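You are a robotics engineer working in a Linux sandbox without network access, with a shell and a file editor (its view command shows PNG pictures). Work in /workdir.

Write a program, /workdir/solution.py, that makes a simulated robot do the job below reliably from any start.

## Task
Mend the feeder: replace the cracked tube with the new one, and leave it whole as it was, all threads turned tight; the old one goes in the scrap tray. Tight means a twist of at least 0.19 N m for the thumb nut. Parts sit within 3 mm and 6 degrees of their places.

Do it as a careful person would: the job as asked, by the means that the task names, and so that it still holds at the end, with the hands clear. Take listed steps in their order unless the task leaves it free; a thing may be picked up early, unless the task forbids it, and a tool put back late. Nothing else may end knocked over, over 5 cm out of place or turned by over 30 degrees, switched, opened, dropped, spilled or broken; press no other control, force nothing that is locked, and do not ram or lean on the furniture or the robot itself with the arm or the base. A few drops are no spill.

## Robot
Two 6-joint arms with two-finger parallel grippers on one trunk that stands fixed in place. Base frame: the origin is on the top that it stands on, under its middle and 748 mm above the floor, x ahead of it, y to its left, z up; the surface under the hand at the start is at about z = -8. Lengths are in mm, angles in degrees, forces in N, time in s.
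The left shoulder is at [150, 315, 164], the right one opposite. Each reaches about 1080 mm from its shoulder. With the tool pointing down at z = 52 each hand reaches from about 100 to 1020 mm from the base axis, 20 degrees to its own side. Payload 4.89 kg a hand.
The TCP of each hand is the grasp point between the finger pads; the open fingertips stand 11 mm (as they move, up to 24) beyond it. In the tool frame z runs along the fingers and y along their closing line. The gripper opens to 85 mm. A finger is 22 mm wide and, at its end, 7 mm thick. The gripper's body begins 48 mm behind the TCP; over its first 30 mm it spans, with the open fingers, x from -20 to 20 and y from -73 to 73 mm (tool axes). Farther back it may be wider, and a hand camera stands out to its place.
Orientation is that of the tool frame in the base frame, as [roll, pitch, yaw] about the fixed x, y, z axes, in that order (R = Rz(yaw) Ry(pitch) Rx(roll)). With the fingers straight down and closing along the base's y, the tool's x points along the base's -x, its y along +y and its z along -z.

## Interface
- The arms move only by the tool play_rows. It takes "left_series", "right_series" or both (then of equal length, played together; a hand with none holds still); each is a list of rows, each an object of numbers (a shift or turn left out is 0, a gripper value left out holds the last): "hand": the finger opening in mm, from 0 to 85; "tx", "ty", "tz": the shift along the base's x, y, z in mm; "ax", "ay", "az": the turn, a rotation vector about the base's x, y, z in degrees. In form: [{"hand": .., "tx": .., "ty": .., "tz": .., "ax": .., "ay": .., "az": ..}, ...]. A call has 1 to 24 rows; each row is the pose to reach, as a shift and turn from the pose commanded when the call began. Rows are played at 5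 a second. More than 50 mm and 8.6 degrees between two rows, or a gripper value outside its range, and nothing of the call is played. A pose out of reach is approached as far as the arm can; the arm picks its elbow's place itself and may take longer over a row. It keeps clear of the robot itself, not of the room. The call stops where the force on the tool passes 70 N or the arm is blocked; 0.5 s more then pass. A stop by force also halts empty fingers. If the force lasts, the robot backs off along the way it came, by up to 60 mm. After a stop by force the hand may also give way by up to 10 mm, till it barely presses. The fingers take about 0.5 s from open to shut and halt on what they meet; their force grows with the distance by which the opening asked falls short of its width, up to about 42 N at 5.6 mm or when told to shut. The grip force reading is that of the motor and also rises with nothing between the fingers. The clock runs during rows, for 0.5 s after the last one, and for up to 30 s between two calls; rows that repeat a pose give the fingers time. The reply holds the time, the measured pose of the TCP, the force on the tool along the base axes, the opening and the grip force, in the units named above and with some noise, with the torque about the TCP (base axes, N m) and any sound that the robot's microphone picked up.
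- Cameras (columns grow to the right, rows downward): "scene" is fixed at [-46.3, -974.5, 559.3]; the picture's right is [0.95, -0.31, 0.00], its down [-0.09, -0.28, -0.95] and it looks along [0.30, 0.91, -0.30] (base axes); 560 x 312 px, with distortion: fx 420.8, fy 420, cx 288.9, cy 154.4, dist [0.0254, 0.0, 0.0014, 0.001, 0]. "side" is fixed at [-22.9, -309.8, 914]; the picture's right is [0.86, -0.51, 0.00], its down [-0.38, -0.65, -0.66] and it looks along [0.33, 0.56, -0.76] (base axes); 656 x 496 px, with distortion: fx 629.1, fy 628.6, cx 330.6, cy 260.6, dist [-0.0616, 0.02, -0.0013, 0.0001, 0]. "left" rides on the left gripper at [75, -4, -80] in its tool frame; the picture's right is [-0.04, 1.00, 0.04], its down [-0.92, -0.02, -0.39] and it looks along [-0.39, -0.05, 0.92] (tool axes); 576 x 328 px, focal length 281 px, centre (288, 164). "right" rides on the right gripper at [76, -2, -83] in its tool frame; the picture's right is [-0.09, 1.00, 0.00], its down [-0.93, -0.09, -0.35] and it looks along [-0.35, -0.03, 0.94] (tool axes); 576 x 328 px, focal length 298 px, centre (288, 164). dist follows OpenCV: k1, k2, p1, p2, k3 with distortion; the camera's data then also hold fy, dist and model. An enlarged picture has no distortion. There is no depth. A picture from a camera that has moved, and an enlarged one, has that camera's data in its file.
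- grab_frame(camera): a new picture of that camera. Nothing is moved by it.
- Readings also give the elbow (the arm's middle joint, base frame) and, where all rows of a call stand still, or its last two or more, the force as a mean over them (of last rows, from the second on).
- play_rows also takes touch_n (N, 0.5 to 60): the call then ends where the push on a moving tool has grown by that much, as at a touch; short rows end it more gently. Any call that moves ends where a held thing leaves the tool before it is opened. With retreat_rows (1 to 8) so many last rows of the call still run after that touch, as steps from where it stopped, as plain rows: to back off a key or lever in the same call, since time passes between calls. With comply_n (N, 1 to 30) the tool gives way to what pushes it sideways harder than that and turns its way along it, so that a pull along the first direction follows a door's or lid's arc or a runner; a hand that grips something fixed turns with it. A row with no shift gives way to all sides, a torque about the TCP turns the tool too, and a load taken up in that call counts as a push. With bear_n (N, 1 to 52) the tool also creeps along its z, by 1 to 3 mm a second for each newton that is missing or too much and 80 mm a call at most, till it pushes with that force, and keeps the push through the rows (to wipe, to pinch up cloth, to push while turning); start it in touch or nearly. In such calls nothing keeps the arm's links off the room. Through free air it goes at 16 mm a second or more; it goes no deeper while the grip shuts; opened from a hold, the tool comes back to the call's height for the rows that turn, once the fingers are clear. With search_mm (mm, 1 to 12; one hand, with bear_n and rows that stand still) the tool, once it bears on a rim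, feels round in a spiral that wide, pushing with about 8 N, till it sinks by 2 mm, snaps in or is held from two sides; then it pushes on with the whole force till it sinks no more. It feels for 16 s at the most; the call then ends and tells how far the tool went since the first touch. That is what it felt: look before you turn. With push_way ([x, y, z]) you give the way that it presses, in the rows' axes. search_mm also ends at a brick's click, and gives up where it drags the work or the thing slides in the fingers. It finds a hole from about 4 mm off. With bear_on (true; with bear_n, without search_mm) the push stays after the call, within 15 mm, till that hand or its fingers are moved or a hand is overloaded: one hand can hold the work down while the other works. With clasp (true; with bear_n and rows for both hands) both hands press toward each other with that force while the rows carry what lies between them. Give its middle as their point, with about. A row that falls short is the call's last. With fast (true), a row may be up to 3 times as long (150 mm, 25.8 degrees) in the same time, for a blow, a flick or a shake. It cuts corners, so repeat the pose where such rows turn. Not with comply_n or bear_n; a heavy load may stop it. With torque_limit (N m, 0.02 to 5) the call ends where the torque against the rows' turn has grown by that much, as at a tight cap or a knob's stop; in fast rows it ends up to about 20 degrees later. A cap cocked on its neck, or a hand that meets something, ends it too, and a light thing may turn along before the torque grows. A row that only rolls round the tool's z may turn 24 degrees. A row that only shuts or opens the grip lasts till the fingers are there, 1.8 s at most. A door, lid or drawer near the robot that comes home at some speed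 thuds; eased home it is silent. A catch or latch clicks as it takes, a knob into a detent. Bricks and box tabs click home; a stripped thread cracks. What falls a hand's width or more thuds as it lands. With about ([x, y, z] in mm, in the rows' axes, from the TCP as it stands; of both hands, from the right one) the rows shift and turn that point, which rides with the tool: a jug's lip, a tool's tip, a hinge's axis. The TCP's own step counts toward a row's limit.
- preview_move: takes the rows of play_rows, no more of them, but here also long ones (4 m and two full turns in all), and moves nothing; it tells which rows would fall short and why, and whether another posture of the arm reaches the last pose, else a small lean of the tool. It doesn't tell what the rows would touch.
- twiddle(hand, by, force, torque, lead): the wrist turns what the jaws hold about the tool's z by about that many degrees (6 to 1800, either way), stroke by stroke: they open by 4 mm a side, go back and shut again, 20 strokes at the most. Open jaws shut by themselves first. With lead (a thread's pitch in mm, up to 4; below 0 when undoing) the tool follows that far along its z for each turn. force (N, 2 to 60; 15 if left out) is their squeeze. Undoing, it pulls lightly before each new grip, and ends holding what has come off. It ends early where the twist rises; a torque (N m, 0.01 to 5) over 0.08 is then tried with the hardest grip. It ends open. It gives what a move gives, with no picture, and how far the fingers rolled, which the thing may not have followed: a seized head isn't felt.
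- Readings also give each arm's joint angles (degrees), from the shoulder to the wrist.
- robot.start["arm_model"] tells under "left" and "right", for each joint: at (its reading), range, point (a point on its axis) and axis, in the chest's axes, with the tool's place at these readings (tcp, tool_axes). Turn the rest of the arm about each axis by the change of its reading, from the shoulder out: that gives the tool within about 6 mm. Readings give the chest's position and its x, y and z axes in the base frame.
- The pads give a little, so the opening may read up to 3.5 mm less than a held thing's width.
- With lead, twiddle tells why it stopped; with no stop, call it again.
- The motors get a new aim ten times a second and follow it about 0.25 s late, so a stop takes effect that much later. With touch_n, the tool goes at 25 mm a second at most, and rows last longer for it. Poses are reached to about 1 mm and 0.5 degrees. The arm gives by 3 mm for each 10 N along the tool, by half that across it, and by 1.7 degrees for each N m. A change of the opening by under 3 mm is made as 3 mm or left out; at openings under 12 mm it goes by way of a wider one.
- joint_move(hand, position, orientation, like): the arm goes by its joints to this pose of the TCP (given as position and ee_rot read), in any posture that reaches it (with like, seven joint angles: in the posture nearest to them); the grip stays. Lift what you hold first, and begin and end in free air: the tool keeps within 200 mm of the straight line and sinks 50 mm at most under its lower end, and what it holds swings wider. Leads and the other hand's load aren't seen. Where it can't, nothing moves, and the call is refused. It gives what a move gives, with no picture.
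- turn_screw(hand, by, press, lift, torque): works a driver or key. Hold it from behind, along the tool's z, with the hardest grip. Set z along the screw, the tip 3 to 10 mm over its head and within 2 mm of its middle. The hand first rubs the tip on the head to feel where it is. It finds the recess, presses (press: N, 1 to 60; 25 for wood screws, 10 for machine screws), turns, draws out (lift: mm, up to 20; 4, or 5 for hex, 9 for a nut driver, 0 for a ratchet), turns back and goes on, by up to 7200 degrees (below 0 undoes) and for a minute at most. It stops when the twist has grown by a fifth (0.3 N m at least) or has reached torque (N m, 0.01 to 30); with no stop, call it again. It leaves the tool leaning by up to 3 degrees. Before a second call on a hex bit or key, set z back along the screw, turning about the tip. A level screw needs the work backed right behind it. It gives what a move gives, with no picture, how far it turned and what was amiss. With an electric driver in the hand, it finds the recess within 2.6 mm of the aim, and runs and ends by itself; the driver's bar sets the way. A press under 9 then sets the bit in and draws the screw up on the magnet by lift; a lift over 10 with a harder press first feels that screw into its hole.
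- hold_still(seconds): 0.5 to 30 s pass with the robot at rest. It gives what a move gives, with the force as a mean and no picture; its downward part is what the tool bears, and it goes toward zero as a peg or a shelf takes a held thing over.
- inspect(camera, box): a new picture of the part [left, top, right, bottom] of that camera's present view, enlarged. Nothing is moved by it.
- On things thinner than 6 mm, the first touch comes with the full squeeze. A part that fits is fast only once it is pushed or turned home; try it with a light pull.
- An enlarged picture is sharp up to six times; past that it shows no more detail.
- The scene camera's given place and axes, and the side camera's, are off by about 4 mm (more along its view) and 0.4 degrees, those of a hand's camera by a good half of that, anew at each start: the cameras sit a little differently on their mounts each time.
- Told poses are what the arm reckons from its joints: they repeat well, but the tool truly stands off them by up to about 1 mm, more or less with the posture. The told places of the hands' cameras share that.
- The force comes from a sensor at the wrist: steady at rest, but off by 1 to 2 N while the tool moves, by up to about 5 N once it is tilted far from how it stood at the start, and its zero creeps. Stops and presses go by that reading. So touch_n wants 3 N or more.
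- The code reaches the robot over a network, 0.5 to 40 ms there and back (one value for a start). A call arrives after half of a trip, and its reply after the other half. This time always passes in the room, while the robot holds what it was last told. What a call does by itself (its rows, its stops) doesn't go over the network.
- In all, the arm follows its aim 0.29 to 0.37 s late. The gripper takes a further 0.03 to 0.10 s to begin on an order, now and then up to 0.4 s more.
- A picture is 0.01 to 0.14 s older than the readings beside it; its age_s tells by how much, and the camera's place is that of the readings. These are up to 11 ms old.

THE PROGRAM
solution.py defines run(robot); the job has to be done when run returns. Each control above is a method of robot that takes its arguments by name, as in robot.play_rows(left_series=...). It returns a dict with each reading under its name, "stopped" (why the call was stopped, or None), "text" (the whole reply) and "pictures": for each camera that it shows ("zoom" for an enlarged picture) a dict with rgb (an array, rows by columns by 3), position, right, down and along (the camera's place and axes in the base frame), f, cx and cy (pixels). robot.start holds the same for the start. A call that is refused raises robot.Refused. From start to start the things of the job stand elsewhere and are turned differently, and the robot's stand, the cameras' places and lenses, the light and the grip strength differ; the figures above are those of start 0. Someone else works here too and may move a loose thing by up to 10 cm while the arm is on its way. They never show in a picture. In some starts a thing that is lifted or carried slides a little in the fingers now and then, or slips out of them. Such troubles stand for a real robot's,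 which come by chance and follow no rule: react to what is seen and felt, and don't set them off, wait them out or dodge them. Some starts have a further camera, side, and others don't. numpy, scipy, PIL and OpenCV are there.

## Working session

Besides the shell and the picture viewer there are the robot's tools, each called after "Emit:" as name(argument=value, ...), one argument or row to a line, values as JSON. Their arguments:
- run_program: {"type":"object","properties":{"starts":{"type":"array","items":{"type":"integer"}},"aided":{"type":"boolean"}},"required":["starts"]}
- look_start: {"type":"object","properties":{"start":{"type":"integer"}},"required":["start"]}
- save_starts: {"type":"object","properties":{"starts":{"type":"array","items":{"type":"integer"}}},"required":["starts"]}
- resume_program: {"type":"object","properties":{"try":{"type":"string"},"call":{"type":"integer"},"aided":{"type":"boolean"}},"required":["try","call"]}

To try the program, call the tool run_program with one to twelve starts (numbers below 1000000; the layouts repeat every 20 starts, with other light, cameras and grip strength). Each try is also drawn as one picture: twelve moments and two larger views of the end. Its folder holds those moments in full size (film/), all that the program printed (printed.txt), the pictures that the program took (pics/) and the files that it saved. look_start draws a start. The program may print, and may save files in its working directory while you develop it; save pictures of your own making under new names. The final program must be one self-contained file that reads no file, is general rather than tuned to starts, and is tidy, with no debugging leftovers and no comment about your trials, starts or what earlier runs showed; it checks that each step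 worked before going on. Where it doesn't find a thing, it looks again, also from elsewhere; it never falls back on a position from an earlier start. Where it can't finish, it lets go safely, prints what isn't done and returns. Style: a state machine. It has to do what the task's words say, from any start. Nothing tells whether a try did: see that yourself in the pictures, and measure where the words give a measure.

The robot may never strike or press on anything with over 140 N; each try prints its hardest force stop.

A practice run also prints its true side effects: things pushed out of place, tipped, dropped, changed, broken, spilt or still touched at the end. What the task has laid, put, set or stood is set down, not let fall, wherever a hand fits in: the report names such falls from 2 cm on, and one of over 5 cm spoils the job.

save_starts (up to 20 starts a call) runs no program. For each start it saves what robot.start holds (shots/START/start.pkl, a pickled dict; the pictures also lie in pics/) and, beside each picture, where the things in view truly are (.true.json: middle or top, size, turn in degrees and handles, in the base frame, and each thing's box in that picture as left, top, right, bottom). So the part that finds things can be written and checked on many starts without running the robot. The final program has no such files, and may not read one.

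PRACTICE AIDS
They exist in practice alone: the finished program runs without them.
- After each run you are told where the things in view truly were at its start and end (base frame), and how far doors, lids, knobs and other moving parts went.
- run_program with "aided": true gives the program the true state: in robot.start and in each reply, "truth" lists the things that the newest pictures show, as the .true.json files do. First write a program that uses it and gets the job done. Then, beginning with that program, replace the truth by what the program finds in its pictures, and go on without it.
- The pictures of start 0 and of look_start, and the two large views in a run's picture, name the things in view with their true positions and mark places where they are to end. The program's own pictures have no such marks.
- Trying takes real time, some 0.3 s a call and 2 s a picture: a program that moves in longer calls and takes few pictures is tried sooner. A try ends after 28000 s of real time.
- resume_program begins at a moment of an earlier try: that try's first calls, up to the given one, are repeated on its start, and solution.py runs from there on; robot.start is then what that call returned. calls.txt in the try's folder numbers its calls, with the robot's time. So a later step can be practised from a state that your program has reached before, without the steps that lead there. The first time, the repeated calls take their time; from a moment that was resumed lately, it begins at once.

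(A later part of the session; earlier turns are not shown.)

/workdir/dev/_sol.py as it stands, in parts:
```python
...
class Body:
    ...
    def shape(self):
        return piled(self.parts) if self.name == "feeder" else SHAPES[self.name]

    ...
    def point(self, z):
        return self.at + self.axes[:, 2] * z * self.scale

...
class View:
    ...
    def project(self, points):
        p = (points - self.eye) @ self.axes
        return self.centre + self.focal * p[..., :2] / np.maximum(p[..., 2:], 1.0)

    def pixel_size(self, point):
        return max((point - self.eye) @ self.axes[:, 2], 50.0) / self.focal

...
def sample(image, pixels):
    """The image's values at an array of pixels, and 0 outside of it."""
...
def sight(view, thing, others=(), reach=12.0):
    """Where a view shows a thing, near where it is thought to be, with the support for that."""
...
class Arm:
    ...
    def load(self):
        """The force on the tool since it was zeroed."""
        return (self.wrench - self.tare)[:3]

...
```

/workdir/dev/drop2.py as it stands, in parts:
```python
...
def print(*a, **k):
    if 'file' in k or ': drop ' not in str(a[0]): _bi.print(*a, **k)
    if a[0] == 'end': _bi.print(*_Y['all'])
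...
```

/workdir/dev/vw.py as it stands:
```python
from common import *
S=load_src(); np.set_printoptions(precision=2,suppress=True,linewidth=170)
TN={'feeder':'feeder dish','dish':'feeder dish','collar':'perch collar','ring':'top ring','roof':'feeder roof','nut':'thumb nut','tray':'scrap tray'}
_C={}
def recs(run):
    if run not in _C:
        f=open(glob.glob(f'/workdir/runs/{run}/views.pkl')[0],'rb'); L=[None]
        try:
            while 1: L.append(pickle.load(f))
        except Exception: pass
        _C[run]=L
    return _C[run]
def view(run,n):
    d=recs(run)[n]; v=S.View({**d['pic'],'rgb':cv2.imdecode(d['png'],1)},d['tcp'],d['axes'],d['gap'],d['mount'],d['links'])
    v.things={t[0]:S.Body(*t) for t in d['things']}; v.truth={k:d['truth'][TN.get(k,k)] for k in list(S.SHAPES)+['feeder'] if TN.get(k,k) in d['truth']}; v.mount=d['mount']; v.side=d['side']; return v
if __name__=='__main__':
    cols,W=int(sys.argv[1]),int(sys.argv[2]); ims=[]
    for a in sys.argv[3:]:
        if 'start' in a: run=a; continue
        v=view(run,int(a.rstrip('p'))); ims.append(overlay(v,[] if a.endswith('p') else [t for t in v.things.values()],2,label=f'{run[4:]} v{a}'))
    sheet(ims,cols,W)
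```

Emit:
run_program(
  starts=[0,1,2,3,4,5,6,7],
  aided=true,
)

```text
start 0: the program ran to its end; ended at 359 s after 226 calls; force stops 1, the hardest at 97 N; side effects: feeder nut was dropped, not set down; picture: runs/024_start0/film.png
truly, at the start (base frame, mm): feeder dish middle [209.0, 158.0, 77.0], turned -110.0 degrees; new tube middle [308.0, -21.0, 20.0], turned 160.0 degrees; perch collar middle [209.0, 158.0, 69.0], turned -110.0 degrees; short tube middle [209.0, 158.0, 93.0], turned -110.0 degrees; feeder roof middle [209.0, 158.0, 132.0], turned -110.0 degrees; thumb nut middle [209.0, 158.0, 166.0], turned -110.0 degrees; cracked tube middle [209.0, 158.0, 36.0], turned -110.0 degrees; scrap tray top [228.0, 362.0, -4.0], turned -82.0 degrees; bird seed carton middle [477.0, 613.0, 80.0], turned -46.0 degrees; leaflet middle [489.0, 49.0, 122.0], turned -77.0 degrees; scrap tray middle [228.0, 362.0, 6.0], turned -82.0 degrees
truly, at the end (base frame, mm): feeder dish middle [165.0, 200.0, 77.0], turned -118.0 degrees; new tube middle [308.0, -21.0, 20.0], turned 160.0 degrees; perch collar middle [165.0, 200.0, 69.0], turned -118.0 degrees; short tube middle [164.0, 200.0, 93.0], turned -110.0 degrees; feeder roof middle [164.0, 200.0, 132.0], turned -102.0 degrees; thumb nut middle [237.0, 10.0, 4.0], turned -60.0 degrees; cracked tube middle [165.0, 200.0, 36.0], turned -118.0 degrees; scrap tray top [228.0, 362.0, -4.0], turned -82.0 degrees
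put_aside: the left arm was held up: stopped in row 7 (left hand): the force on the tool passed its limit at 97 N (the readings are from after the stop); the commanded pose is now the measured one
recover: there is no place to put the nut down
recover: there is no place to put the nut down
recover: there is no place to put the nut down
recover: there is no place to put the nut down
free_hand: there is no place to put the nut down
Not done: the new tube is not mounted; the nut is not mounted; the cracked tube is not in the tray; the nut has not been tightened
end 358.8 226 58
D ok D ok D

start 1: the program ran to its end; ended at 632 s after 479 calls; force stops 0; side effects: none; picture: runs/024_start1/film.png
truly, at the start (base frame, mm): feeder dish middle [215.0, 56.0, 77.0], turned -78.0 degrees; new tube middle [372.0, 28.0, 20.0], turned 136.0 degrees; perch collar middle [215.0, 56.0, 69.0], turned -78.0 degrees; short tube middle [215.0, 56.0, 93.0], turned -78.0 degrees; feeder roof middle [215.0, 56.0, 132.0], turned -78.0 degrees; thumb nut middle [215.0, 56.0, 166.0], turned -78.0 degrees; cracked tube middle [215.0, 56.0, 36.0], turned -78.0 degrees; scrap tray top [336.0, 388.0, -5.0], turned -113.0 degrees; leaflet middle [554.0, 138.0, 121.0], turned -94.0 degrees; bird seed carton middle [621.0, 558.0, 87.0], turned -30.0 degrees; scrap tray middle [336.0, 388.0, 5.0], turned -113.0 degrees
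truly, at the end (base frame, mm): feeder dish middle [215.0, 57.0, 77.0], turned -77.0 degrees; new tube middle [372.0, 28.0, 20.0], turned 136.0 degrees; perch collar middle [215.0, 56.0, 69.0], turned -75.0 degrees; short tube middle [215.0, 56.0, 93.0], turned -75.0 degrees; feeder roof middle [215.0, 56.0, 132.0], turned -74.0 degrees; thumb nut middle [391.0, 65.0, 3.0], turned 144.0 degrees; cracked tube middle [215.0, 57.0, 36.0], turned -76.0 degrees; scrap tray top [336.0, 388.0, -5.0], turned -113.0 degrees
put_aside: the part slipped out of the fingers
recover: the left arm was held up: stopped in row 1 (left hand): the held thing left the tool; the commanded pose is now the measured one
put_aside: the part slipped out of the fingers
pick: the nut is not where it was
pick: the nut is not where it was
pick: the nut is not where it was
pick: no free way was found for the left arm
pick: the nut is not where it was
Not done: the new tube is not mounted; the nut is not mounted; the cracked tube is not in the tray; the nut has not been tightened
end 631.6 479 239
D ok D ok D ok D

start 2: the program ran to its end; ended at 768 s after 508 calls; force stops 0; side effects: feeder nut was dropped, not set down; picture: runs/024_start2/film.png
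truly, at the start (base frame, mm): feeder dish middle [188.0, 71.0, 83.0], turned -66.0 degrees; new tube middle [95.0, -111.0, 26.0], turned -108.0 degrees; perch collar middle [188.0, 71.0, 75.0], turned -66.0 degrees; feeder roof middle [188.0, 71.0, 138.0], turned -66.0 degrees; thumb nut middle [188.0, 71.0, 172.0], turned -66.0 degrees; cracked tube middle [188.0, 71.0, 42.0], turned -66.0 degrees; scrap tray top [231.0, 313.0, 2.0], turned -85.0 degrees; leaflet middle [498.0, -67.0, 130.0], turned -85.0 degrees; bird seed carton middle [509.0, 544.0, 58.0], turned -33.0 degrees; scrap tray middle [231.0, 313.0, 12.0], turned -85.0 degrees
truly, at the end (base frame, mm): feeder dish middle [188.0, 71.0, 83.0], turned -66.0 degrees; new tube middle [188.0, 72.0, 42.0], turned -114.0 degrees; perch collar middle [188.0, 71.0, 75.0], turned -66.0 degrees; feeder roof middle [187.0, 71.0, 138.0], turned -71.0 degrees; thumb nut middle [291.0, 246.0, 10.0], turned -117.0 degrees; cracked tube middle [233.0, 312.0, 30.0], turned -65.0 degrees; scrap tray top [231.0, 320.0, 2.0], turned -81.0 degrees
choose: neither arm has room to move the nut
choose: neither arm has room to move the nut
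choose: neither arm has room to move the nut
choose: neither arm has room to move the nut
Not done: the nut is not mounted; the nut has not been tightened
end 763.9 508 183
D ok D ok D ok D ok D

start 3: the program ran to its end; ended at 543 s after 377 calls; force stops 0; side effects: none; picture: runs/024_start3/film.png
truly, at the start (base frame, mm): feeder dish middle [350.0, -131.0, 87.0], turned -58.0 degrees; new tube middle [390.0, -275.0, 28.0], turned 86.0 degrees; perch collar middle [350.0, -131.0, 79.0], turned -58.0 degrees; short tube middle [350.0, -131.0, 103.0], turned -58.0 degrees; feeder roof middle [350.0, -131.0, 143.0], turned -58.0 degrees; thumb nut middle [350.0, -131.0, 178.0], turned -58.0 degrees; cracked tube middle [350.0, -131.0, 46.0], turned -58.0 degrees; scrap tray top [347.0, 152.0, 4.0], turned -83.0 degrees; leaflet middle [600.0, -175.0, 139.0], turned -100.0 degrees; scrap tray middle [347.0, 152.0, 13.0], turned -83.0 degrees; bird seed carton middle [637.0, 333.0, 93.0], turned -109.0 degrees
truly, at the end (base frame, mm): feeder dish middle [354.0, -131.0, 87.0], turned -59.0 degrees; new tube middle [390.0, -275.0, 28.0], turned 86.0 degrees; perch collar middle [354.0, -131.0, 79.0], turned -62.0 degrees; short tube middle [354.0, -131.0, 104.0], turned -60.0 degrees; top ring middle [353.0, -131.0, 124.0], turned -64.0 degrees; feeder roof middle [211.0, -50.0, 20.0], turned -57.0 degrees; thumb nut middle [300.0, -121.0, 23.0], turned 78.0 degrees; cracked tube middle [353.0, -131.0, 46.0], turned -59.0 degrees; scrap tray top [347.0, 152.0, 4.0], turned -83.0 degrees
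pick: the fingers did not close on the nut
lift: the part slipped out of the fingers
pick: the hand met something on its way to the nut
pick: the hand met something on its way to the nut
pick: the hand met something on its way to the nut
pick: the hand met something on its way to the nut
Not done: the new tube is not mounted; the roof is not mounted; the nut is not mounted; the cracked tube is not in the tray; the nut has not been tightened
end 542.8 377 159
D ok D ok D

start 4: the program ran to its end; ended at 337 s after 309 calls; force stops 0; side effects: feeder nut was dropped, not set down; picture: runs/024_start4/film.png
truly, at the start (base frame, mm): feeder dish middle [233.0, 80.0, 92.0], turned -97.0 degrees; new tube middle [269.0, -98.0, 29.0], turned -154.0 degrees; perch collar middle [233.0, 80.0, 83.0], turned -97.0 degrees; short tube middle [233.0, 80.0, 110.0], turned -97.0 degrees; feeder roof middle [233.0, 80.0, 152.0], turned -97.0 degrees; thumb nut middle [233.0, 80.0, 189.0], turned -97.0 degrees; cracked tube middle [233.0, 80.0, 48.0], turned -97.0 degrees; scrap tray top [362.0, 292.0, 3.0], turned -90.0 degrees; leaflet middle [522.0, -90.0, 131.0], turned -94.0 degrees; bird seed carton middle [697.0, 491.0, 86.0], turned -85.0 degrees
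truly, at the end (base frame, mm): feeder dish middle [235.0, 79.0, 92.0], turned -97.0 degrees; new tube middle [269.0, -98.0, 29.0], turned -154.0 degrees; perch collar middle [235.0, 79.0, 83.0], turned -96.0 degrees; short tube middle [235.0, 79.0, 110.0], turned -96.0 degrees; feeder roof middle [235.0, 79.0, 152.0], turned -96.0 degrees; thumb nut middle [193.0, -12.0, 12.0], turned 67.0 degrees; cracked tube middle [235.0, 79.0, 48.0], turned -97.0 degrees; scrap tray top [362.0, 292.0, 3.0], turned -90.0 degrees
pick: the nut is not where it was
pick: the nut is not where it was
pick: the nut is not where it was
pick: the nut is not where it was
Not done: the new tube is not mounted; the nut is not mounted; the cracked tube is not in the tray; the nut has not been tightened
end 337.1 309 199
D

start 5: the program ran to its end; ended at 315 s after 225 calls; force stops 0; side effects: none; picture: runs/024_start5/film.png
truly, at the start (base frame, mm): feeder dish middle [303.0, -107.0, 86.0], turned -17.0 degrees; new tube middle [273.0, -274.0, 22.0], turned -50.0 degrees; perch collar middle [303.0, -107.0, 77.0], turned -17.0 degrees; short tube middle [303.0, -107.0, 103.0], turned -17.0 degrees; feeder roof middle [303.0, -107.0, 146.0], turned -17.0 degrees; thumb nut middle [303.0, -107.0, 183.0], turned -17.0 degrees; cracked tube middle [303.0, -107.0, 41.0], turned -17.0 degrees; scrap tray top [247.0, 201.0, -5.0], turned -65.0 degrees; leaflet middle [567.0, 29.0, 131.0], turned -80.0 degrees
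truly, at the end (base frame, mm): feeder dish middle [303.0, -107.0, 86.0], turned -17.0 degrees; new tube middle [273.0, -274.0, 22.0], turned -50.0 degrees; perch collar middle [303.0, -107.0, 77.0], turned -17.0 degrees; short tube middle [304.0, -107.0, 103.0], turned -17.0 degrees; feeder roof middle [304.0, -107.0, 146.0], turned -17.0 degrees; thumb nut middle [410.0, -50.0, 7.0], turned -93.0 degrees; cracked tube middle [303.0, -107.0, 41.0], turned -17.0 degrees; scrap tray top [247.0, 201.0, -5.0], turned -65.0 degrees
put_aside: the nut did not come down on a bare place
recover: the nut did not come down on a bare place
recover: the nut did not come down on a bare place
recover: the nut did not come down on a bare place
free_hand: the nut did not come down on a bare place
Not done: the new tube is not mounted; the nut is not mounted; the cracked tube is not in the tray; the nut has not been tightened
end 314.9 225 86
D ok D

start 6: the program ran to its end; ended at 729 s after 507 calls; force stops 0; side effects: feeder nut was dropped, not set down; picture: runs/024_start6/film.png
truly, at the start (base frame, mm): feeder dish middle [305.0, 54.0, 96.0], turned -92.0 degrees; new tube middle [291.0, -103.0, 30.0], turned -154.0 degrees; perch collar middle [305.0, 54.0, 87.0], turned -92.0 degrees; short tube middle [305.0, 54.0, 114.0], turned -92.0 degrees; feeder roof middle [305.0, 54.0, 159.0], turned -92.0 degrees; thumb nut middle [305.0, 54.0, 198.0], turned -92.0 degrees; cracked tube middle [305.0, 54.0, 49.0], turned -92.0 degrees; scrap tray top [351.0, 295.0, 2.0], turned -104.0 degrees; bird seed carton middle [603.0, 427.0, 61.0], turned 105.0 degrees; leaflet middle [570.0, 53.0, 125.0], turned -80.0 degrees
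truly, at the end (base frame, mm): feeder dish middle [305.0, 54.0, 96.0], turned -92.0 degrees; new tube middle [291.0, -103.0, 30.0], turned -154.0 degrees; perch collar middle [305.0, 54.0, 87.0], turned -92.0 degrees; short tube middle [305.0, 54.0, 114.0], turned -92.0 degrees; feeder roof middle [305.0, 54.0, 159.0], turned -92.0 degrees; thumb nut middle [410.0, -48.0, 14.0], turned -33.0 degrees; cracked tube middle [305.0, 54.0, 49.0], turned -92.0 degrees; scrap tray top [351.0, 296.0, 2.0], turned -103.0 degrees
lift: the part slipped out of the fingers
pick: the fingers did not close on the nut
pick: the nut is not where it was
pick: the nut is not where it was
end 727.8 507 204
D ok D ok D ok D ok D ok

start 7: the program ran to its end; ended at 639 s after 489 calls; force stops 0; side effects: none; picture: runs/024_start7/film.png
truly, at the start (base frame, mm): feeder dish middle [232.0, -166.0, 81.0], turned -90.0 degrees; new tube middle [18.0, -237.0, 22.0], turned 74.0 degrees; perch collar middle [232.0, -166.0, 72.0], turned -90.0 degrees; short tube middle [232.0, -166.0, 97.0], turned -90.0 degrees; feeder roof middle [232.0, -166.0, 136.0], turned -90.0 degrees; thumb nut middle [232.0, -166.0, 170.0], turned -90.0 degrees; cracked tube middle [232.0, -166.0, 39.0], turned -90.0 degrees; scrap tray top [307.0, 130.0, -2.0], turned -112.0 degrees; leaflet middle [470.0, -133.0, 136.0], turned -110.0 degrees; bird seed carton middle [604.0, 234.0, 78.0], turned -48.0 degrees
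truly, at the end (base frame, mm): feeder dish middle [232.0, -167.0, 81.0], turned -90.0 degrees; new tube middle [232.0, -168.0, 39.0], turned 68.0 degrees; perch collar middle [232.0, -168.0, 72.0], turned -88.0 degrees; short tube middle [232.0, -168.0, 97.0], turned -90.0 degrees; feeder roof middle [232.0, -168.0, 136.0], turned -91.0 degrees; thumb nut middle [250.0, -201.0, 16.0], turned 107.0 degrees; cracked tube middle [305.0, 132.0, 26.0], turned -90.0 degrees; scrap tray top [307.0, 130.0, -2.0], turned -112.0 degrees
choose: neither arm has room to move the nut
pick: the nut is not where it was
pick: the nut is not where it was
pick: the nut is not where it was
pick: the nut is not where it was
Not done: the nut is not mounted; the nut has not been tightened
end 638.8 489 239
D
```

```bash
cd /workdir/dev; grep -n -B1 -E "^DROP|^RECOV" ../runs/024_start0/log.txt | grep -o -E "#[0-9]+|DROP.*|RECOV" | tr '\n' ' '; echo; ./lg 024_start0 192 218 170
```

```text
#105 DROP 1 [310.6 159.1 178.7 106.5   9.9] RECOV #161 DROP 2 [ 167.5  222.3  186.9 -162.    -5.2] RECOV #187 DROP 3 [ 325.1  175.9  134.  -101.8    4.3] 
STATE choose nut #199 t297
 seated False nut off [90.8 -84.1 -174.7] lean 180.0 rod [209.1 157.4 -8.1] TRUE [299, 74, 6] yaw 90.0
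 plan left nut None
 plan right nut None
 plan left nut (([299.9, 73.4, 17.8, -150. , 0.]), ([110. , 250. , -8.1]), -150)
 r#200 t311 r employ<make_plan n7 [60. -200.1 680.2 40. 0.1] g85.3/0 F[0. -0.2 -0.4] M0.01 
STATE pick nut #200 t311
 seated False nut off [90.8 -84.1 -174.7] lean 180.0 rod [209.1 157.4 -8.1] TRUE [299, 74, 6] yaw 90.0
 r#201 t316 l travel<pick n20 [299.8 81. 354.8 -142.9 -0.7] g46.3/0 F[-1.7 1.5 -0.3] M-0.11 
 r#202 t317 l travel<pick n1 [299.4 72.8 340.1 -150. 0.] g46.3/0 F[-1.5 1.3 -0.3] M-0.12 
 r#203 t319 l travel<pick n7 [299.4 73.4 88.1 -150. 0.] g46.3/0 F[-2.7 2. -1.] M-0.11 
 sight v58 0.94 nut mid [299.7 73.2 -8.1] lean 180.0 yaw -0 moved [-0.1 -0.1 0.] TRUE [299, 74, 6] yaw 90.0
 r#205 t323 l feel<reach_for n15 [299.8 73.2 17.8 -150. -0.1] g46.3/0 F[-1.8 1.9 -0.5] M-0.13 
 r#206 t324 l set_gap<grip n2 [299.8 73.2 17.9 -150. -0.1] g23.9/39 F[-0.6 0.1 0.1] M0.01 
STATE lift nut #206 t324
 r#207 t325 l feel<lift n2 [299.6 73.2 25.3 -150. -0.1] g23.9/39 F[0.9 0. -1.4] M0.01 
 r#208 t326 l lift<<module> n3 [299.5 73.2 50.5 -150. -0.1] g23.9/39 F[0.2 -0.3 -0.7] M-0.02 
STATE put_aside nut #208 t326
 r#209 t328 l travel<carry_over n5 [299.4 73.3 179.5 -149.9 -0.1] g23.9/39 F[-0.2 0.1 -1.9] M-0.01 
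 r#210 t330 l travel<carry_over n10 [213.4 163.9 147.7 -149.1 24.6] g23.9/39 F[-1.1 -0.2 -0.6] M0.00 STOP 7: the force 
 !! put_aside Trouble('the left arm was held up: STOP 7: the force on the tool passed its limit at 97 N (the readings are from after the stop)
STATE recover nut #210 t330
STATE lift nut #210 t330
 r#211 t331 l feel<lift n2 [213.9 163.7 156.7 -149. 24.7] g23.9/39 F[-1. -0.8 -1.7] M-0.04 
 r#212 t332 l lift<free_hand n1 [214.7 163.2 157.5 -149. 24.7] g23.9/39 F[-0.9 -0.8 -1.1] M-0.06 
 plan left nut None
 !! recover Trouble('there is no place to put the nut down')
STATE recover nut #212 t332
STATE lift nut #212 t332
 r#213 t333 l feel<lift n2 [215.3 163.2 166.3 -149. 24.7] g23.9/39 F[-1.5 -0.3 -1.6] M0.00 
 r#214 t334 l lift<free_hand n1 [216.4 162.6 167.2 -149. 24.7] g23.9/39 F[-1.4 -0.1 -1.6] M0.00 
 plan left nut None
 !! recover Trouble('there is no place to put the nut down')
STATE recover nut #214 t334
STATE lift nut #214 t334
 r#215 t337 l feel<lift n2 [216.3 162.5 176. -149. 24.7] g23.9/39 F[-1.4 -0.1 -1.3] M-0.02 
 r#216 t337 l lift<free_hand n1 [216.4 162.4 176. -149. 24.7] g23.9/39 F[-1.2 0. -1.5] M-0.02 
 plan left nut None
 !! recover Trouble('there is no place to put the nut down')
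STATE recover nut #216 t337
STATE lift nut #216 t337
 r#217 t340 l feel<lift n2 [217.6 162.4 184.6 -149. 24.7] g23.9/39 F[-1.3 0. -1.4] M-0.01 
 r#218 t341 l lift<free_hand n1 [217.5 162.5 184.4 -149. 24.7] g23.9/39 F[-1.2 0. -1.3] M0.00 
 plan left nut None
 !! recover Trouble('there is no place to put the nut down')
STATE give_up nut #218 t341
STATE lift nut #218 t341
```

```bash
cd /workdir/dev; cat > ev <<'E'
#!/bin/bash
# ev RUN DROP [lines] [width]: nut events after a drop
awk -v d="DROP $2" 'index($0,d)==1{p=1} p&&/^RECOV/{exit} p' /workdir/runs/$1/log.txt | grep -E "DROP|exam|found|sight.*${5:-nut}|gauge|!! [a-z_]* T|plan.*${5:-nut} \(|feel<|<grip" | grep -v "!! play" | sed 's/  */ /g; s/\[ /[/g; s/ \]/]/g; s/\.0\([],]\)/\1/g; s/stopped in row/STOP/; s/array//g; s/ (\(right\|left\) hand)//; s/ mid//; s/Trouble//' | cut -c1-${4:-130} | head -${3:-30}
E
chmod +x ev; ./ev 024_start4 1 12; echo; ./ev 024_start5 2 16; echo; ./ev 024_start1 4 40 | grep -v "exam v[0-9]* 0.[0-4]"
```

```text
DROP 1 [222.8 -9. 206.7 50. -5.5]
 exam v23 0.36 nut [314.5 87.9 12.8] lean 91.5 yaw -81 TRUE [193, -12, 12] yaw 67.0 tilt 88
 exam v25 0.34 nut [155.8 66.6 17.3] lean 92.5 yaw 101 TRUE [193, -12, 12] yaw 67.0 tilt 88
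 exam v27 0.21 nut [169.1 84.9 15.8] lean 118.1 yaw -139 TRUE [193, -12, 12] yaw 67.0 tilt 88
 exam v29 0.24 nut [302.5 58.1 22.2] lean 67.6 yaw 85 TRUE [193, -12, 12] yaw 67.0 tilt 88
 exam v33 0.33 nut [312.9 96.5 12.8] lean 92.5 yaw -78 TRUE [193, -12, 12] yaw 67.0 tilt 88
 exam v35 0.28 nut [306.6 234.3 15.4] lean 121.7 yaw -18 TRUE [193, -12, 12] yaw 67.0 tilt 88
 exam v37 0.24 nut [286.9 112.9 15.9] lean 117.3 yaw 65 TRUE [193, -12, 12] yaw 67.0 tilt 88
 exam v39 0.34 nut [294.1 -95.9 12.8] lean 91.9 yaw -98 TRUE [193, -12, 12] yaw 67.0 tilt 88
 exam v43 0.39 nut [152.5 148.9 18.7] lean 20.8 yaw 137 TRUE [193, -12, 12] yaw 67.0 tilt 88
 exam v45 0.33 nut [156.1 81.2 17.2] lean 97.0 yaw 84 TRUE [193, -12, 12] yaw 67.0 tilt 88
 exam v47 0.25 nut [171.7 84.5 16.2] lean 113.9 yaw -48 TRUE [193, -12, 12] yaw 67.0 tilt 88

DROP 2 [232.1 -177.7 169.9 -46.1 -5.9]
 exam v58 0.62 nut [205.7 -158.8 4.2] lean 90.4 yaw 56 TRUE [207, -157, 4] yaw 55.0 tilt 90
 exam v60 0.24 nut [240.2 -110.5 7.6] lean 114.1 yaw -79 TRUE [207, -157, 4] yaw 55.0 tilt 90
 exam v62 0.28 nut [248.7 -278.6 4.7] lean 88.2 yaw 99 TRUE [207, -157, 4] yaw 55.0 tilt 90
 exam v64 0.22 nut [300.2 -282.5 4.5] lean 89.2 yaw -97 TRUE [207, -157, 4] yaw 55.0 tilt 90
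 found nut [205.7 -158.8 4.2] lean 90.4 yaw 56 1.11 TRUE [207, -157, 4] yaw 55.0 tilt 90
 plan right nut (([197.7, -157.4, 18.7, -10. , 15.]), ([235., 25., -9.]), -10)
 sight v65 0.88 nut [207.6 -157.3 4.2] lean 89.2 yaw 55 moved [1.9 1.5 -0.] TRUE [207, -157, 4] yaw 55.0 tilt 90
 r#154 t207 r feel<reach_for n15 [199.9 -156.1 18.3 -9.8 14.9] g47.1/0 F[0.4 -0.8 0.3] M-0.01 
 r#155 t208 r set_gap<grip n2 [199.8 -156.2 18.3 -9.8 14.9] g30.0/52 F[0.2 -0.3 -0.4] M0.01 
 r#156 t209 r feel<lift n2 [199.5 -156.2 26.4 -9.8 14.9] g30.0/52 F[0.3 0. -1.4] M0.01 
 gauge v66 nut [249.8 12.6 72.5] lean 89.7 yaw 55 change(tool) [-2.3 -2.6 2.9] TRUE [247, 13, 75] yaw 53.0 tilt 89
 r#163 t220 r feel<set_down n18 [237.6 19.9 18.4 -10. 14.8] g30.0/52 F[-0.2 0.2 0.7] M0.02 STOP 17: the forc 
 exam v74 0.67 nut [231.4 23.5 4.3] lean 89.6 yaw -123 TRUE [245, 16, 4] yaw 57.0 tilt 90
 exam v76 0.22 nut [247.1 -66.7 6.8] lean 121.5 yaw -72 TRUE [245, 16, 4] yaw 57.0 tilt 90
 exam v78 0.00 nut [201.9 140.1 9.5] lean 87.1 yaw 116 TRUE [245, 16, 4] yaw 57.0 tilt 90

DROP 4 [305.2 87.6 91.4 -175.7 -11.7]
 exam v168 0.54 nut [263.7 -370.9 10.1] lean 45.3 yaw 170 TRUE [391, 65, 3] yaw 144.0 tilt 90
 exam v170 0.51 nut [410.8 -269. 9.9] lean 30.6 yaw -160 TRUE [391, 65, 3] yaw 144.0 tilt 90
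 exam v180 0.64 nut [63.6 622.9 9.5] lean 24.6 yaw 39 TRUE [391, 65, 3] yaw 144.0 tilt 90
 found nut [63.6 622.9 9.5] lean 24.6 yaw 39 1.004 TRUE [391, 65, 3] yaw 144.0 tilt 90
 plan left nut (([60.2, 627.9, 21.5, 124.1, -30.]), ([335. , 100. , -8.3]), 79)
 sight v185 0.50 nut [59. 631.5 9.5] lean 24.3 yaw 32 moved [-4.5 8.6 -0.] TRUE [391, 65, 3] yaw 144.0 tilt 90
 sight v186 0.59 nut [59.8 631.2 9.5] lean 24.3 yaw 36 moved [-3.8 8.3 0.] TRUE [391, 65, 3] yaw 144.0 tilt 90
 !! pick ('the nut is not where it was')
 exam v194 0.62 nut [64. 622.6 9.6] lean 25.9 yaw 38 TRUE [391, 65, 3] yaw 144.0 tilt 90
 found nut [64. 622.6 9.6] lean 25.9 yaw 38 1.004 TRUE [391, 65, 3] yaw 144.0 tilt 90
 plan left nut (([60.9, 627.7, 21.6, 121.9, -30.]), ([360. , 100. , -8.3]), 77)
 sight v201 0.51 nut [58.9 631.5 9.6] lean 25.7 yaw 31 moved [-5.1 9. 0.] TRUE [391, 65, 3] yaw 144.0 tilt 90
 sight v202 0.58 nut [59.5 631.5 9.6] lean 25.7 yaw 33 moved [-4.6 8.9 0.] TRUE [391, 65, 3] yaw 144.0 tilt 90
 !! pick ('the nut is not where it was')
 exam v210 0.63 nut [63.7 622.4 9.7] lean 27.8 yaw 39 TRUE [391, 65, 3] yaw 144.0 tilt 90
```

```bash
cd /workdir/dev; ./ev 024_start5 2 34 | tail -n +17 | grep -v "exam v[0-9]* 0.[0-4]"; echo; ./ev 024_start3 3 70 | grep -v "exam v[0-9]* 0.[0-4]" | head -32; echo;  ./ev 024_start7 1 60 | grep -v "exam v[0-9]* 0.[0-4]" | head -8; ./ev 024_start2 5 9 | grep found; python vw.py 3 500 024_start4 20p 21p 024_start7 20p 21p 024_start5 73p 74p
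```

```text
 found nut [231.4 23.5 4.3] lean 89.6 yaw -123 1.11 TRUE [245, 16, 4] yaw 57.0 tilt 90
 plan right nut (([225.1, 27.6, 19. , -32.7, 30.]), ([160., 0., -9.]), 12)
 sight v81 0.88 nut [232.1 24.4 4.2] lean 90.9 yaw -123 moved [0.7 0.9 -0.1] TRUE [245, 16, 4] yaw 57.0 tilt 90
 r#186 t248 r feel<reach_for n17 [226.2 28.7 19.5 -32.5 29.9] g49.0/0 F[0.2 -0.2 0.6] M0.04 
 r#187 t250 r set_gap<grip n2 [226.2 28.8 19.7 -32.5 29.9] g25.8/45 F[0.1 -0.1 0.] M0.02 
 r#188 t251 r feel<lift n2 [226.2 28.3 27.2 -32.5 29.9] g25.8/46 F[0.5 -0.2 -1.4] M-0.03 
 gauge v82 nut [159.8 -0.1 77.7] lean 0.9 yaw -78 change(tool) [-0.1 -0.3 -0.1] TRUE [160, 0, 62] yaw 179.0 tilt 180
 r#193 t260 r feel<set_down n17 [174.3 3.4 29.4 12.2 -60.1] g25.8/45 F[-0.6 2.8 -0.6] M0.21 STOP 13: the forc 
 !! put_aside ('the nut did not come down on a bare place')
 r#194 t261 r feel<lift n2 [174.3 3.5 37.6 12.3 -59.9] g25.8/46 F[-0.2 2.4 -2.4] M0.15 
 plan right nut (([174.1, 3.3, 47.3, 12.3, -59.9]), ([160., -75., -9.]), 57)
 gauge v83 nut [159.7 -75.1 77.2] lean 1.2 yaw -33 change(tool) [0.3 0.2 0.2] TRUE [160, -75, 62] yaw -136.0 tilt 179
 r#199 t270 r feel<set_down n18 [168.5 -61.6 29.5 57.1 -59.8] g25.8/46 F[1. 1.5 0.5] M-0.07 STOP 14: the forc 
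 !! put_aside ('the nut did not come down on a bare place')
 !! recover ('the nut did not come down on a bare place')
 r#200 t271 r feel<lift n2 [168.3 -61.7 37.7 57.1 -59.7] g25.8/45 F[1.1 1.7 -1.7] M-0.09 
 plan right nut (([168.3, -61.9, 47.4, 57.1, -59.8]), ([110., -125., -9.]), 57)

DROP 3 [266.3 -107.4 179.7 180.2 -12.6]
 exam v92 0.57 nut [277.8 -6.8 14.3] lean 0.0 yaw -0 TRUE [303, -137, 22] yaw 91.0 tilt 90
 exam v94 0.54 nut [292. -138.2 6.3] lean 171.0 yaw 0 TRUE [303, -137, 22] yaw 91.0 tilt 90
 exam v102 0.51 nut [276. -4.6 17.7] lean 21.1 yaw -159 TRUE [303, -137, 22] yaw 91.0 tilt 90
 exam v104 0.55 nut [289.2 152.7 16.6] lean 95.5 yaw -83 TRUE [303, -137, 22] yaw 91.0 tilt 90
 exam v106 0.54 nut [290.8 134. 16.6] lean 91.8 yaw -83 TRUE [303, -137, 22] yaw 91.0 tilt 90
 exam v112 0.50 nut [271.2 -298.1 18.4] lean 28.4 yaw 162 TRUE [303, -137, 22] yaw 91.0 tilt 90
 exam v114 0.74 nut [288.4 -135.8 16.6] lean 92.0 yaw -89 TRUE [303, -137, 22] yaw 91.0 tilt 90
 found nut [288.4 -135.8 16.6] lean 92.0 yaw -89 1.025 TRUE [303, -137, 22] yaw 91.0 tilt 90
 plan left nut (([284.7, -145.9, 32.6, 70. , 30.]), ([210. , -150. , -0.1]), 70)
 plan left nut (([284.7, -145.9, 33. , 70. , 30.]), ([210. , -150. , 0.4]), 70)
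 sight v124 0.76 nut [291.3 -129.1 17.2] lean 89.7 yaw -89 moved [3. 6.7 0.] TRUE [303, -137, 22] yaw 91.0 tilt 90
 r#308 t439 l feel<reach_for n17 [287.8 -140.7 34.6 69.9 29.7] g44.4/1 F[-0.2 -1.6 2.7] M0.03 
 r#309 t445 l set_gap<grip n2 [286.7 -140.3 36.4 69.9 29.9] g26.4/50 F[-2. 0.4 4.7] M-0.01 
 r#310 t446 l feel<lift n2 [287.5 -138.9 38.5 69.5 29.9] g26.0/49 F[1.3 -0.1 -10.7] M-0.12 
 !! lift ('the part slipped out of the fingers')
 exam v132 0.70 nut [299.1 -120.4 17.2] lean 90.5 yaw 77 TRUE [300, -121, 23] yaw 78.0 tilt 87
 found nut [299.1 -120.4 17.2] lean 90.5 yaw 77 1.026 TRUE [300, -121, 23] yaw 78.0 tilt 87
 plan left nut (([297. , -120.1, 33. , -10. , 30.]), ([460. , -50. , 0.4]), -10)
 sight v139 0.78 nut [309. -123.3 17.2] lean 84.6 yaw 76 moved [9.9 -2.8 0.] TRUE [300, -121, 23] yaw 78.0 tilt 87
 r#333 t473 l feel<reach_for n18 [304.5 -122.4 34.9 -10.1 30.] g44.4/0 F[-0.4 2.7 -2.2] M-0.07 STOP 18: the force 
 !! pick ('the hand met something on its way to the nut')
 sight v144 0.72 nut [299.3 -119. 17.2] lean 88.4 yaw 77 moved [-9.7 4.3 0.] TRUE [300, -121, 23] yaw 78.0 tilt 86
 sight v145 0.76 nut [300.8 -123.9 17.2] lean 83.7 yaw 79 moved [-8.2 -0.6 0.] TRUE [300, -121, 23] yaw 78.0 tilt 86
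 plan left nut (([298.8, -123.5, 31.6, -10. , 30.]), ([460. , -50. , 0.4]), -10)
 sight v146 0.80 nut [309.1 -122.8 17.2] lean 82.1 yaw 76 moved [8.3 1.1 0.] TRUE [300, -121, 23] yaw 78.0 tilt 86
 r#347 t494 l feel<reach_for n18 [304.4 -122.4 34.6 -9.9 29.9] g44.4/0 F[-0.7 2.4 -2.2] M-0.04 STOP 18: the force 
 !! pick ('the hand met something on its way to the nut')
 sight v151 0.78 nut [299.5 -119.1 17.2] lean 87.6 yaw 77 moved [-9.6 3.7 0.] TRUE [300, -121, 23] yaw 78.0 tilt 86
 plan left nut (([297.4, -118.7, 32.5, -10. , 30.]), ([460. , -50. , 0.4]), -10)
 sight v152 0.79 nut [309.2 -123.2 17.3] lean 83.1 yaw 75 moved [9.7 -4.1 0.] TRUE [300, -121, 23] yaw 78.0 tilt 86
 r#360 t515 l feel<reach_for n18 [304.8 -122.1 34.7 -9.9 29.9] g44.4/0 F[0.1 1.8 -2.3] M-0.09 STOP 18: the force 

DROP 1 [257. -238.5 193.4 105.5 33.4]
 exam v36 0.51 nut [488. -386.3 6.3] lean 93.1 yaw 154 TRUE [250, -200, 17] yaw 107.0 tilt 87
 exam v108 0.67 nut [468.1 -440.8 8.6] lean 79.8 yaw -38 TRUE [250, -200, 17] yaw 107.0 tilt 87
 found nut [468.1 -440.8 8.6] lean 79.8 yaw -38 1.017 TRUE [250, -200, 17] yaw 107.0 tilt 87
 r#188 t212 r feel<reach_for n15 [232.9 -166.2 166. -20. -0.] g46.0/0 F[0. 0.2 0.5] M0.04 
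 r#189 t213 r set_gap<grip n2 [232.3 -166.1 165.3 -20. -0.] g23.2/33 F[-0.3 0.1 -0.1] M-0.01 
 r#190 t214 r feel<lift n2 [232. -166.3 172.9 -20. -0.] g23.2/33 F[-0.1 0. -0.8] M-0.03 
 gauge v110 roof [210.6 -0.1 83.7] lean 0.4 yaw 90 change(tool) [-0.2 0. -0.1] TRUE [210, 0, 83] yaw -91.0 tilt 0
```

View /workdir/dev/t.png

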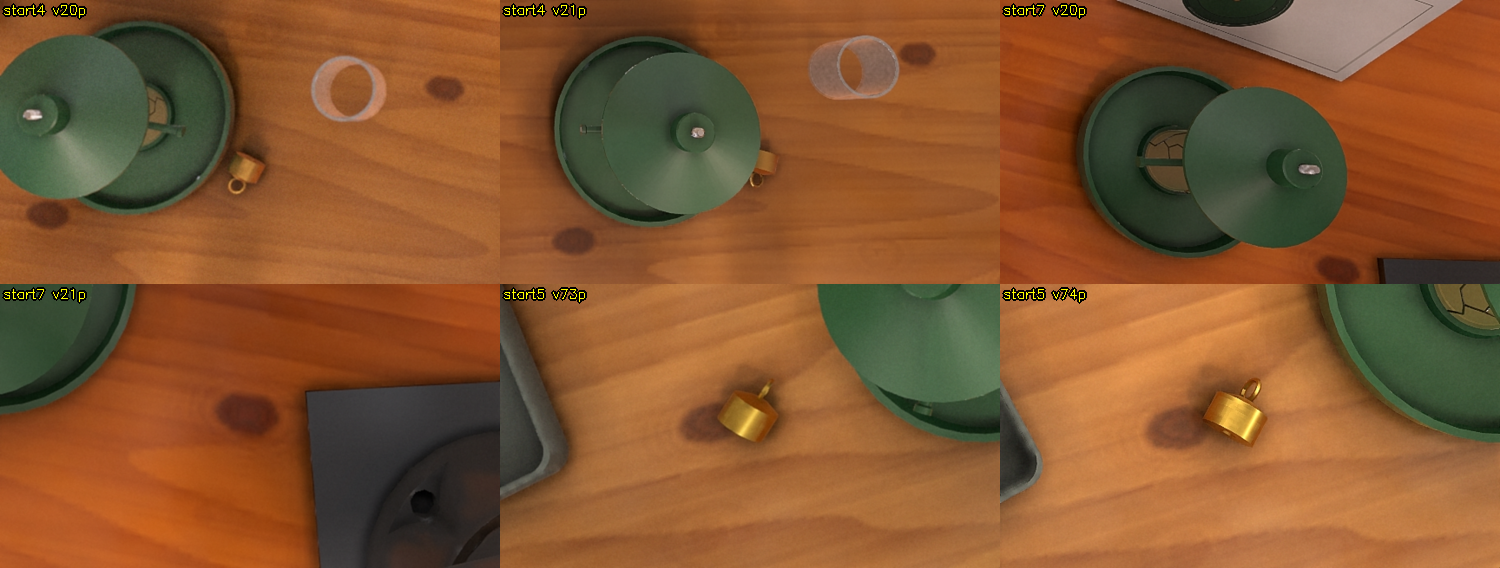

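```bash
cd /workdir/dev
cat > nd.py <<'E'
# dataset of views of a loose nut with truth
from vw import *
import os
D=[]
for run in sorted(os.listdir('../runs')):
    if run[:3] not in ('024',): continue
    for n,d in enumerate(recs(run)):
        if not d: continue
        t=d['truth'].get('thumb nut')
        if not t or t['centre'][2]>32: continue
        v=view(run,n); c=np.array(t['centre'],float); px=v.project(c)
        h,w=v.rgb.shape[:2]
        if 10<px[0]<w-10 and 10<px[1]<h-10: D.append((run,n,tuple(t['centre']),t['tilt'],round(v.pixel_size(c),2),v.side))
    _C.clear() if '_C' in dir() else None
pickle.dump(D,open('nd.pkl','wb')); print(len(D), len({(d[0],d[2]) for d in D})); print(t)
E
python nd.py; cat > ng.py <<'E'
from vw import *
D=pickle.load(open('nd.pkl','rb')); seen={}
for d in D:
    if d[3]>45 and 0.6<d[4]<1.6: seen.setdefault((d[0],d[2],d[5]),d)
L=list(seen.values()); print(len(L)); rows=[]
for d in L[::max(1,len(L)//36)][:36]:
    v=view(d[0],d[1]); c=np.array(d[2],float); px=v.project(c); h=int(45/d[4])
    sm=cv2.GaussianBlur(v.rgb,(0,0),1.0)+.02; r,g,b=np.moveaxis(sm,2,0); hue=(g-b)/np.maximum(r-b,0.02); hue=hue-np.median(hue[r>1.2*g])
    a=cv2.getRectSubPix(v.rgb,(2*h,2*h),tuple(map(float,px))); m=cv2.getRectSubPix(np.float32(np.clip(hue/0.3,0,1)*(r>1.05*g)*(r>1.5*b)),(2*h,2*h),tuple(map(float,px)))
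    rows.append(cv2.resize(np.hstack([a,np.dstack([m]*3)]),(250,125),interpolation=cv2.INTER_CUBIC))
while len(rows)%6: rows.append(rows[0]*0)
cv2.imwrite('t.png',np.clip(np.vstack([np.hstack(rows[i:i+6]) for i in range(0,len(rows),6)])[...,::-1]*255,0,255))
E
python ng.py
```

```text
525 49
{'name': 'thumb nut', 'centre': [250.0, -201.0, 16.0], 'size': [24.0, 24.0, 28.0], 'yaw': 107.0, 'tilt': 88, 'foot_top_z': [0.0, 33.0]}
53[ WARN:0@0.719] global loadsave.cpp:1063 imwrite_ Unsupported depth image for selected encoder is fallbacked to CV_8U.
```

View /workdir/dev/t.png

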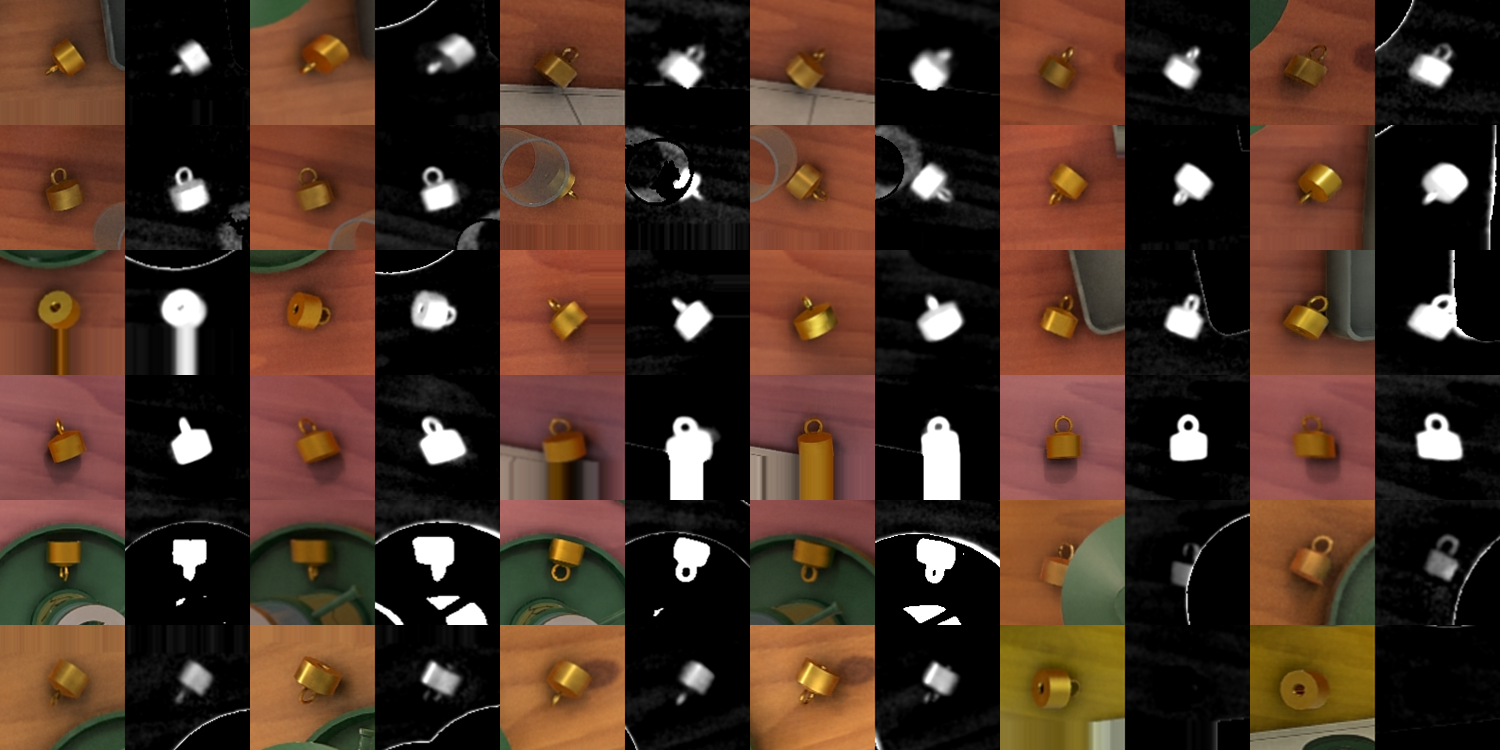

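```bash
cd /workdir/dev
cat > /tmp/h.py <<'E'
import sys; sys.path.insert(0,'/workdir/dev')
from vw import *
import vw,os
out=[]
for run in sorted(os.listdir('../runs')):
    if run[:3] not in ('022','023'): continue
    hs=[]
    for n in (1,2):
        v=view(run,n); r,g,b=np.moveaxis(cv2.GaussianBlur(v.rgb,(0,0),1.2)+.02,2,0); h=(g-b)/np.maximum(r-b,.02); hs.append(np.median(h[r>1.3*b]))
    for n in range(5,20):
        v=view(run,n)
        if 'nut' in v.things:
            r,g,b=np.moveaxis(cv2.GaussianBlur(v.rgb,(0,0),1.2)+.02,2,0); h=np.float32((g-b)/np.maximum(r-b,.02)); px=v.project(v.things['nut'].point(7)+7*S.BALL)
            out.append(f"{run[-2:]} {hs[0]:.2f} {hs[1]:.2f} nut{v.side[0]} {np.median(S.sample(h,px)):.2f} b/r {np.median(S.sample(np.float32(b/r),px)):.2f}"); break
    vw._C.clear()
for i in range(0,len(out),3): print(' | '.join(out[i:i+3]))
E
python /tmp/h.py; for d in 1 2 3; do ./ev 024_start1 $d 90 | grep -B5 -m2 "!! put"; done; for d in 1 2 3 4 5; do ./ev 024_start6 $d 190 | grep -v exam | grep -B4 -E "!! (lift|pick)"; done
```

```text
68 0.34 0.34 nutl 0.50 b/r 0.41 | 69 0.51 0.54 nutr 0.64 b/r 0.34 | 70 0.29 0.28 nutl 0.58 b/r 0.21
71 0.59 0.59 nutr 0.74 b/r 0.10 | 72 0.40 0.37 nutr 0.71 b/r 0.28 | 73 0.72 0.70 nutl 0.60 b/r 0.35
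74 0.39 0.39 nutl 0.65 b/r 0.27 | 75 0.21 0.26 nutl 0.64 b/r 0.31 | 76 0.25 0.25 nutl 0.58 b/r 0.36
77 0.38 0.37 nutr 0.64 b/r 0.28 | 78 0.23 0.23 nutl 0.55 b/r 0.25 | 79 0.28 0.28 nutr 0.65 b/r 0.38
80 0.43 0.43 nutl 0.58 b/r 0.31 | 81 0.54 0.52 nutl 0.69 b/r 0.22 | 82 0.58 0.57 nutl 0.68 b/r 0.18
83 0.24 0.22 nutr 0.50 b/r 0.35 | 84 0.34 0.36 nutl 0.55 b/r 0.36 | 85 0.43 0.41 nutr 0.68 b/r 0.17
86 0.61 0.59 nutl 0.73 b/r 0.32 | 87 0.25 0.25 nutr 0.65 b/r 0.29 | 88 0.50 0.52 nutl 0.61 b/r 0.30
89 0.60 0.61 nutr 0.60 b/r 0.28
 plan left nut (([268.2, 185.2, 17.7, -29.4, 0.]), ([110. , -50. , -8.3]), -29)
 sight v56 0.85 nut [268.7 185.2 4.7] lean 86.0 yaw -119 moved [-0.4 0.5 -0.] TRUE [269, 185, 4] yaw -129.0 tilt 86
 r#169 t249 l feel<reach_for n15 [267.8 185.4 17.8 -29.6 -0.2] g46.4/0 F[0.1 -0.2 0.1] M0.00 
 r#170 t250 l set_gap<grip n2 [267.7 185.4 17.8 -29.6 -0.2] g23.6/38 F[-0.3 -0.2 -0.3] M0.00 
 r#171 t251 l feel<lift n2 [267.5 185.7 25.5 -29.6 -0.2] g23.6/38 F[-0.1 -0.2 -1.6] M-0.02 
 !! put_aside ('the part slipped out of the fingers')
 found nut [396. 203.4 12.1] lean 88.4 yaw 76 1.149 TRUE [394, 204, 12] yaw -104.0 tilt 90
 plan left nut (([397.7, 198.7, 24.7, -70. , 0.]), ([210. , -50. , -2.1]), -70)
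 sight v78 0.58 nut [394.9 204.9 12.1] lean 89.8 yaw 77 moved [-1.1 1.5 -0.] TRUE [394, 204, 12] yaw -104.0 tilt 90
 sight v79 0.37 nut [424.8 233.1 12.1] lean 87.9 yaw 75 moved [28.9 29.7 0.] TRUE [394, 204, 12] yaw -104.0 tilt 90
 !! pick ('the nut is not where it was')
```

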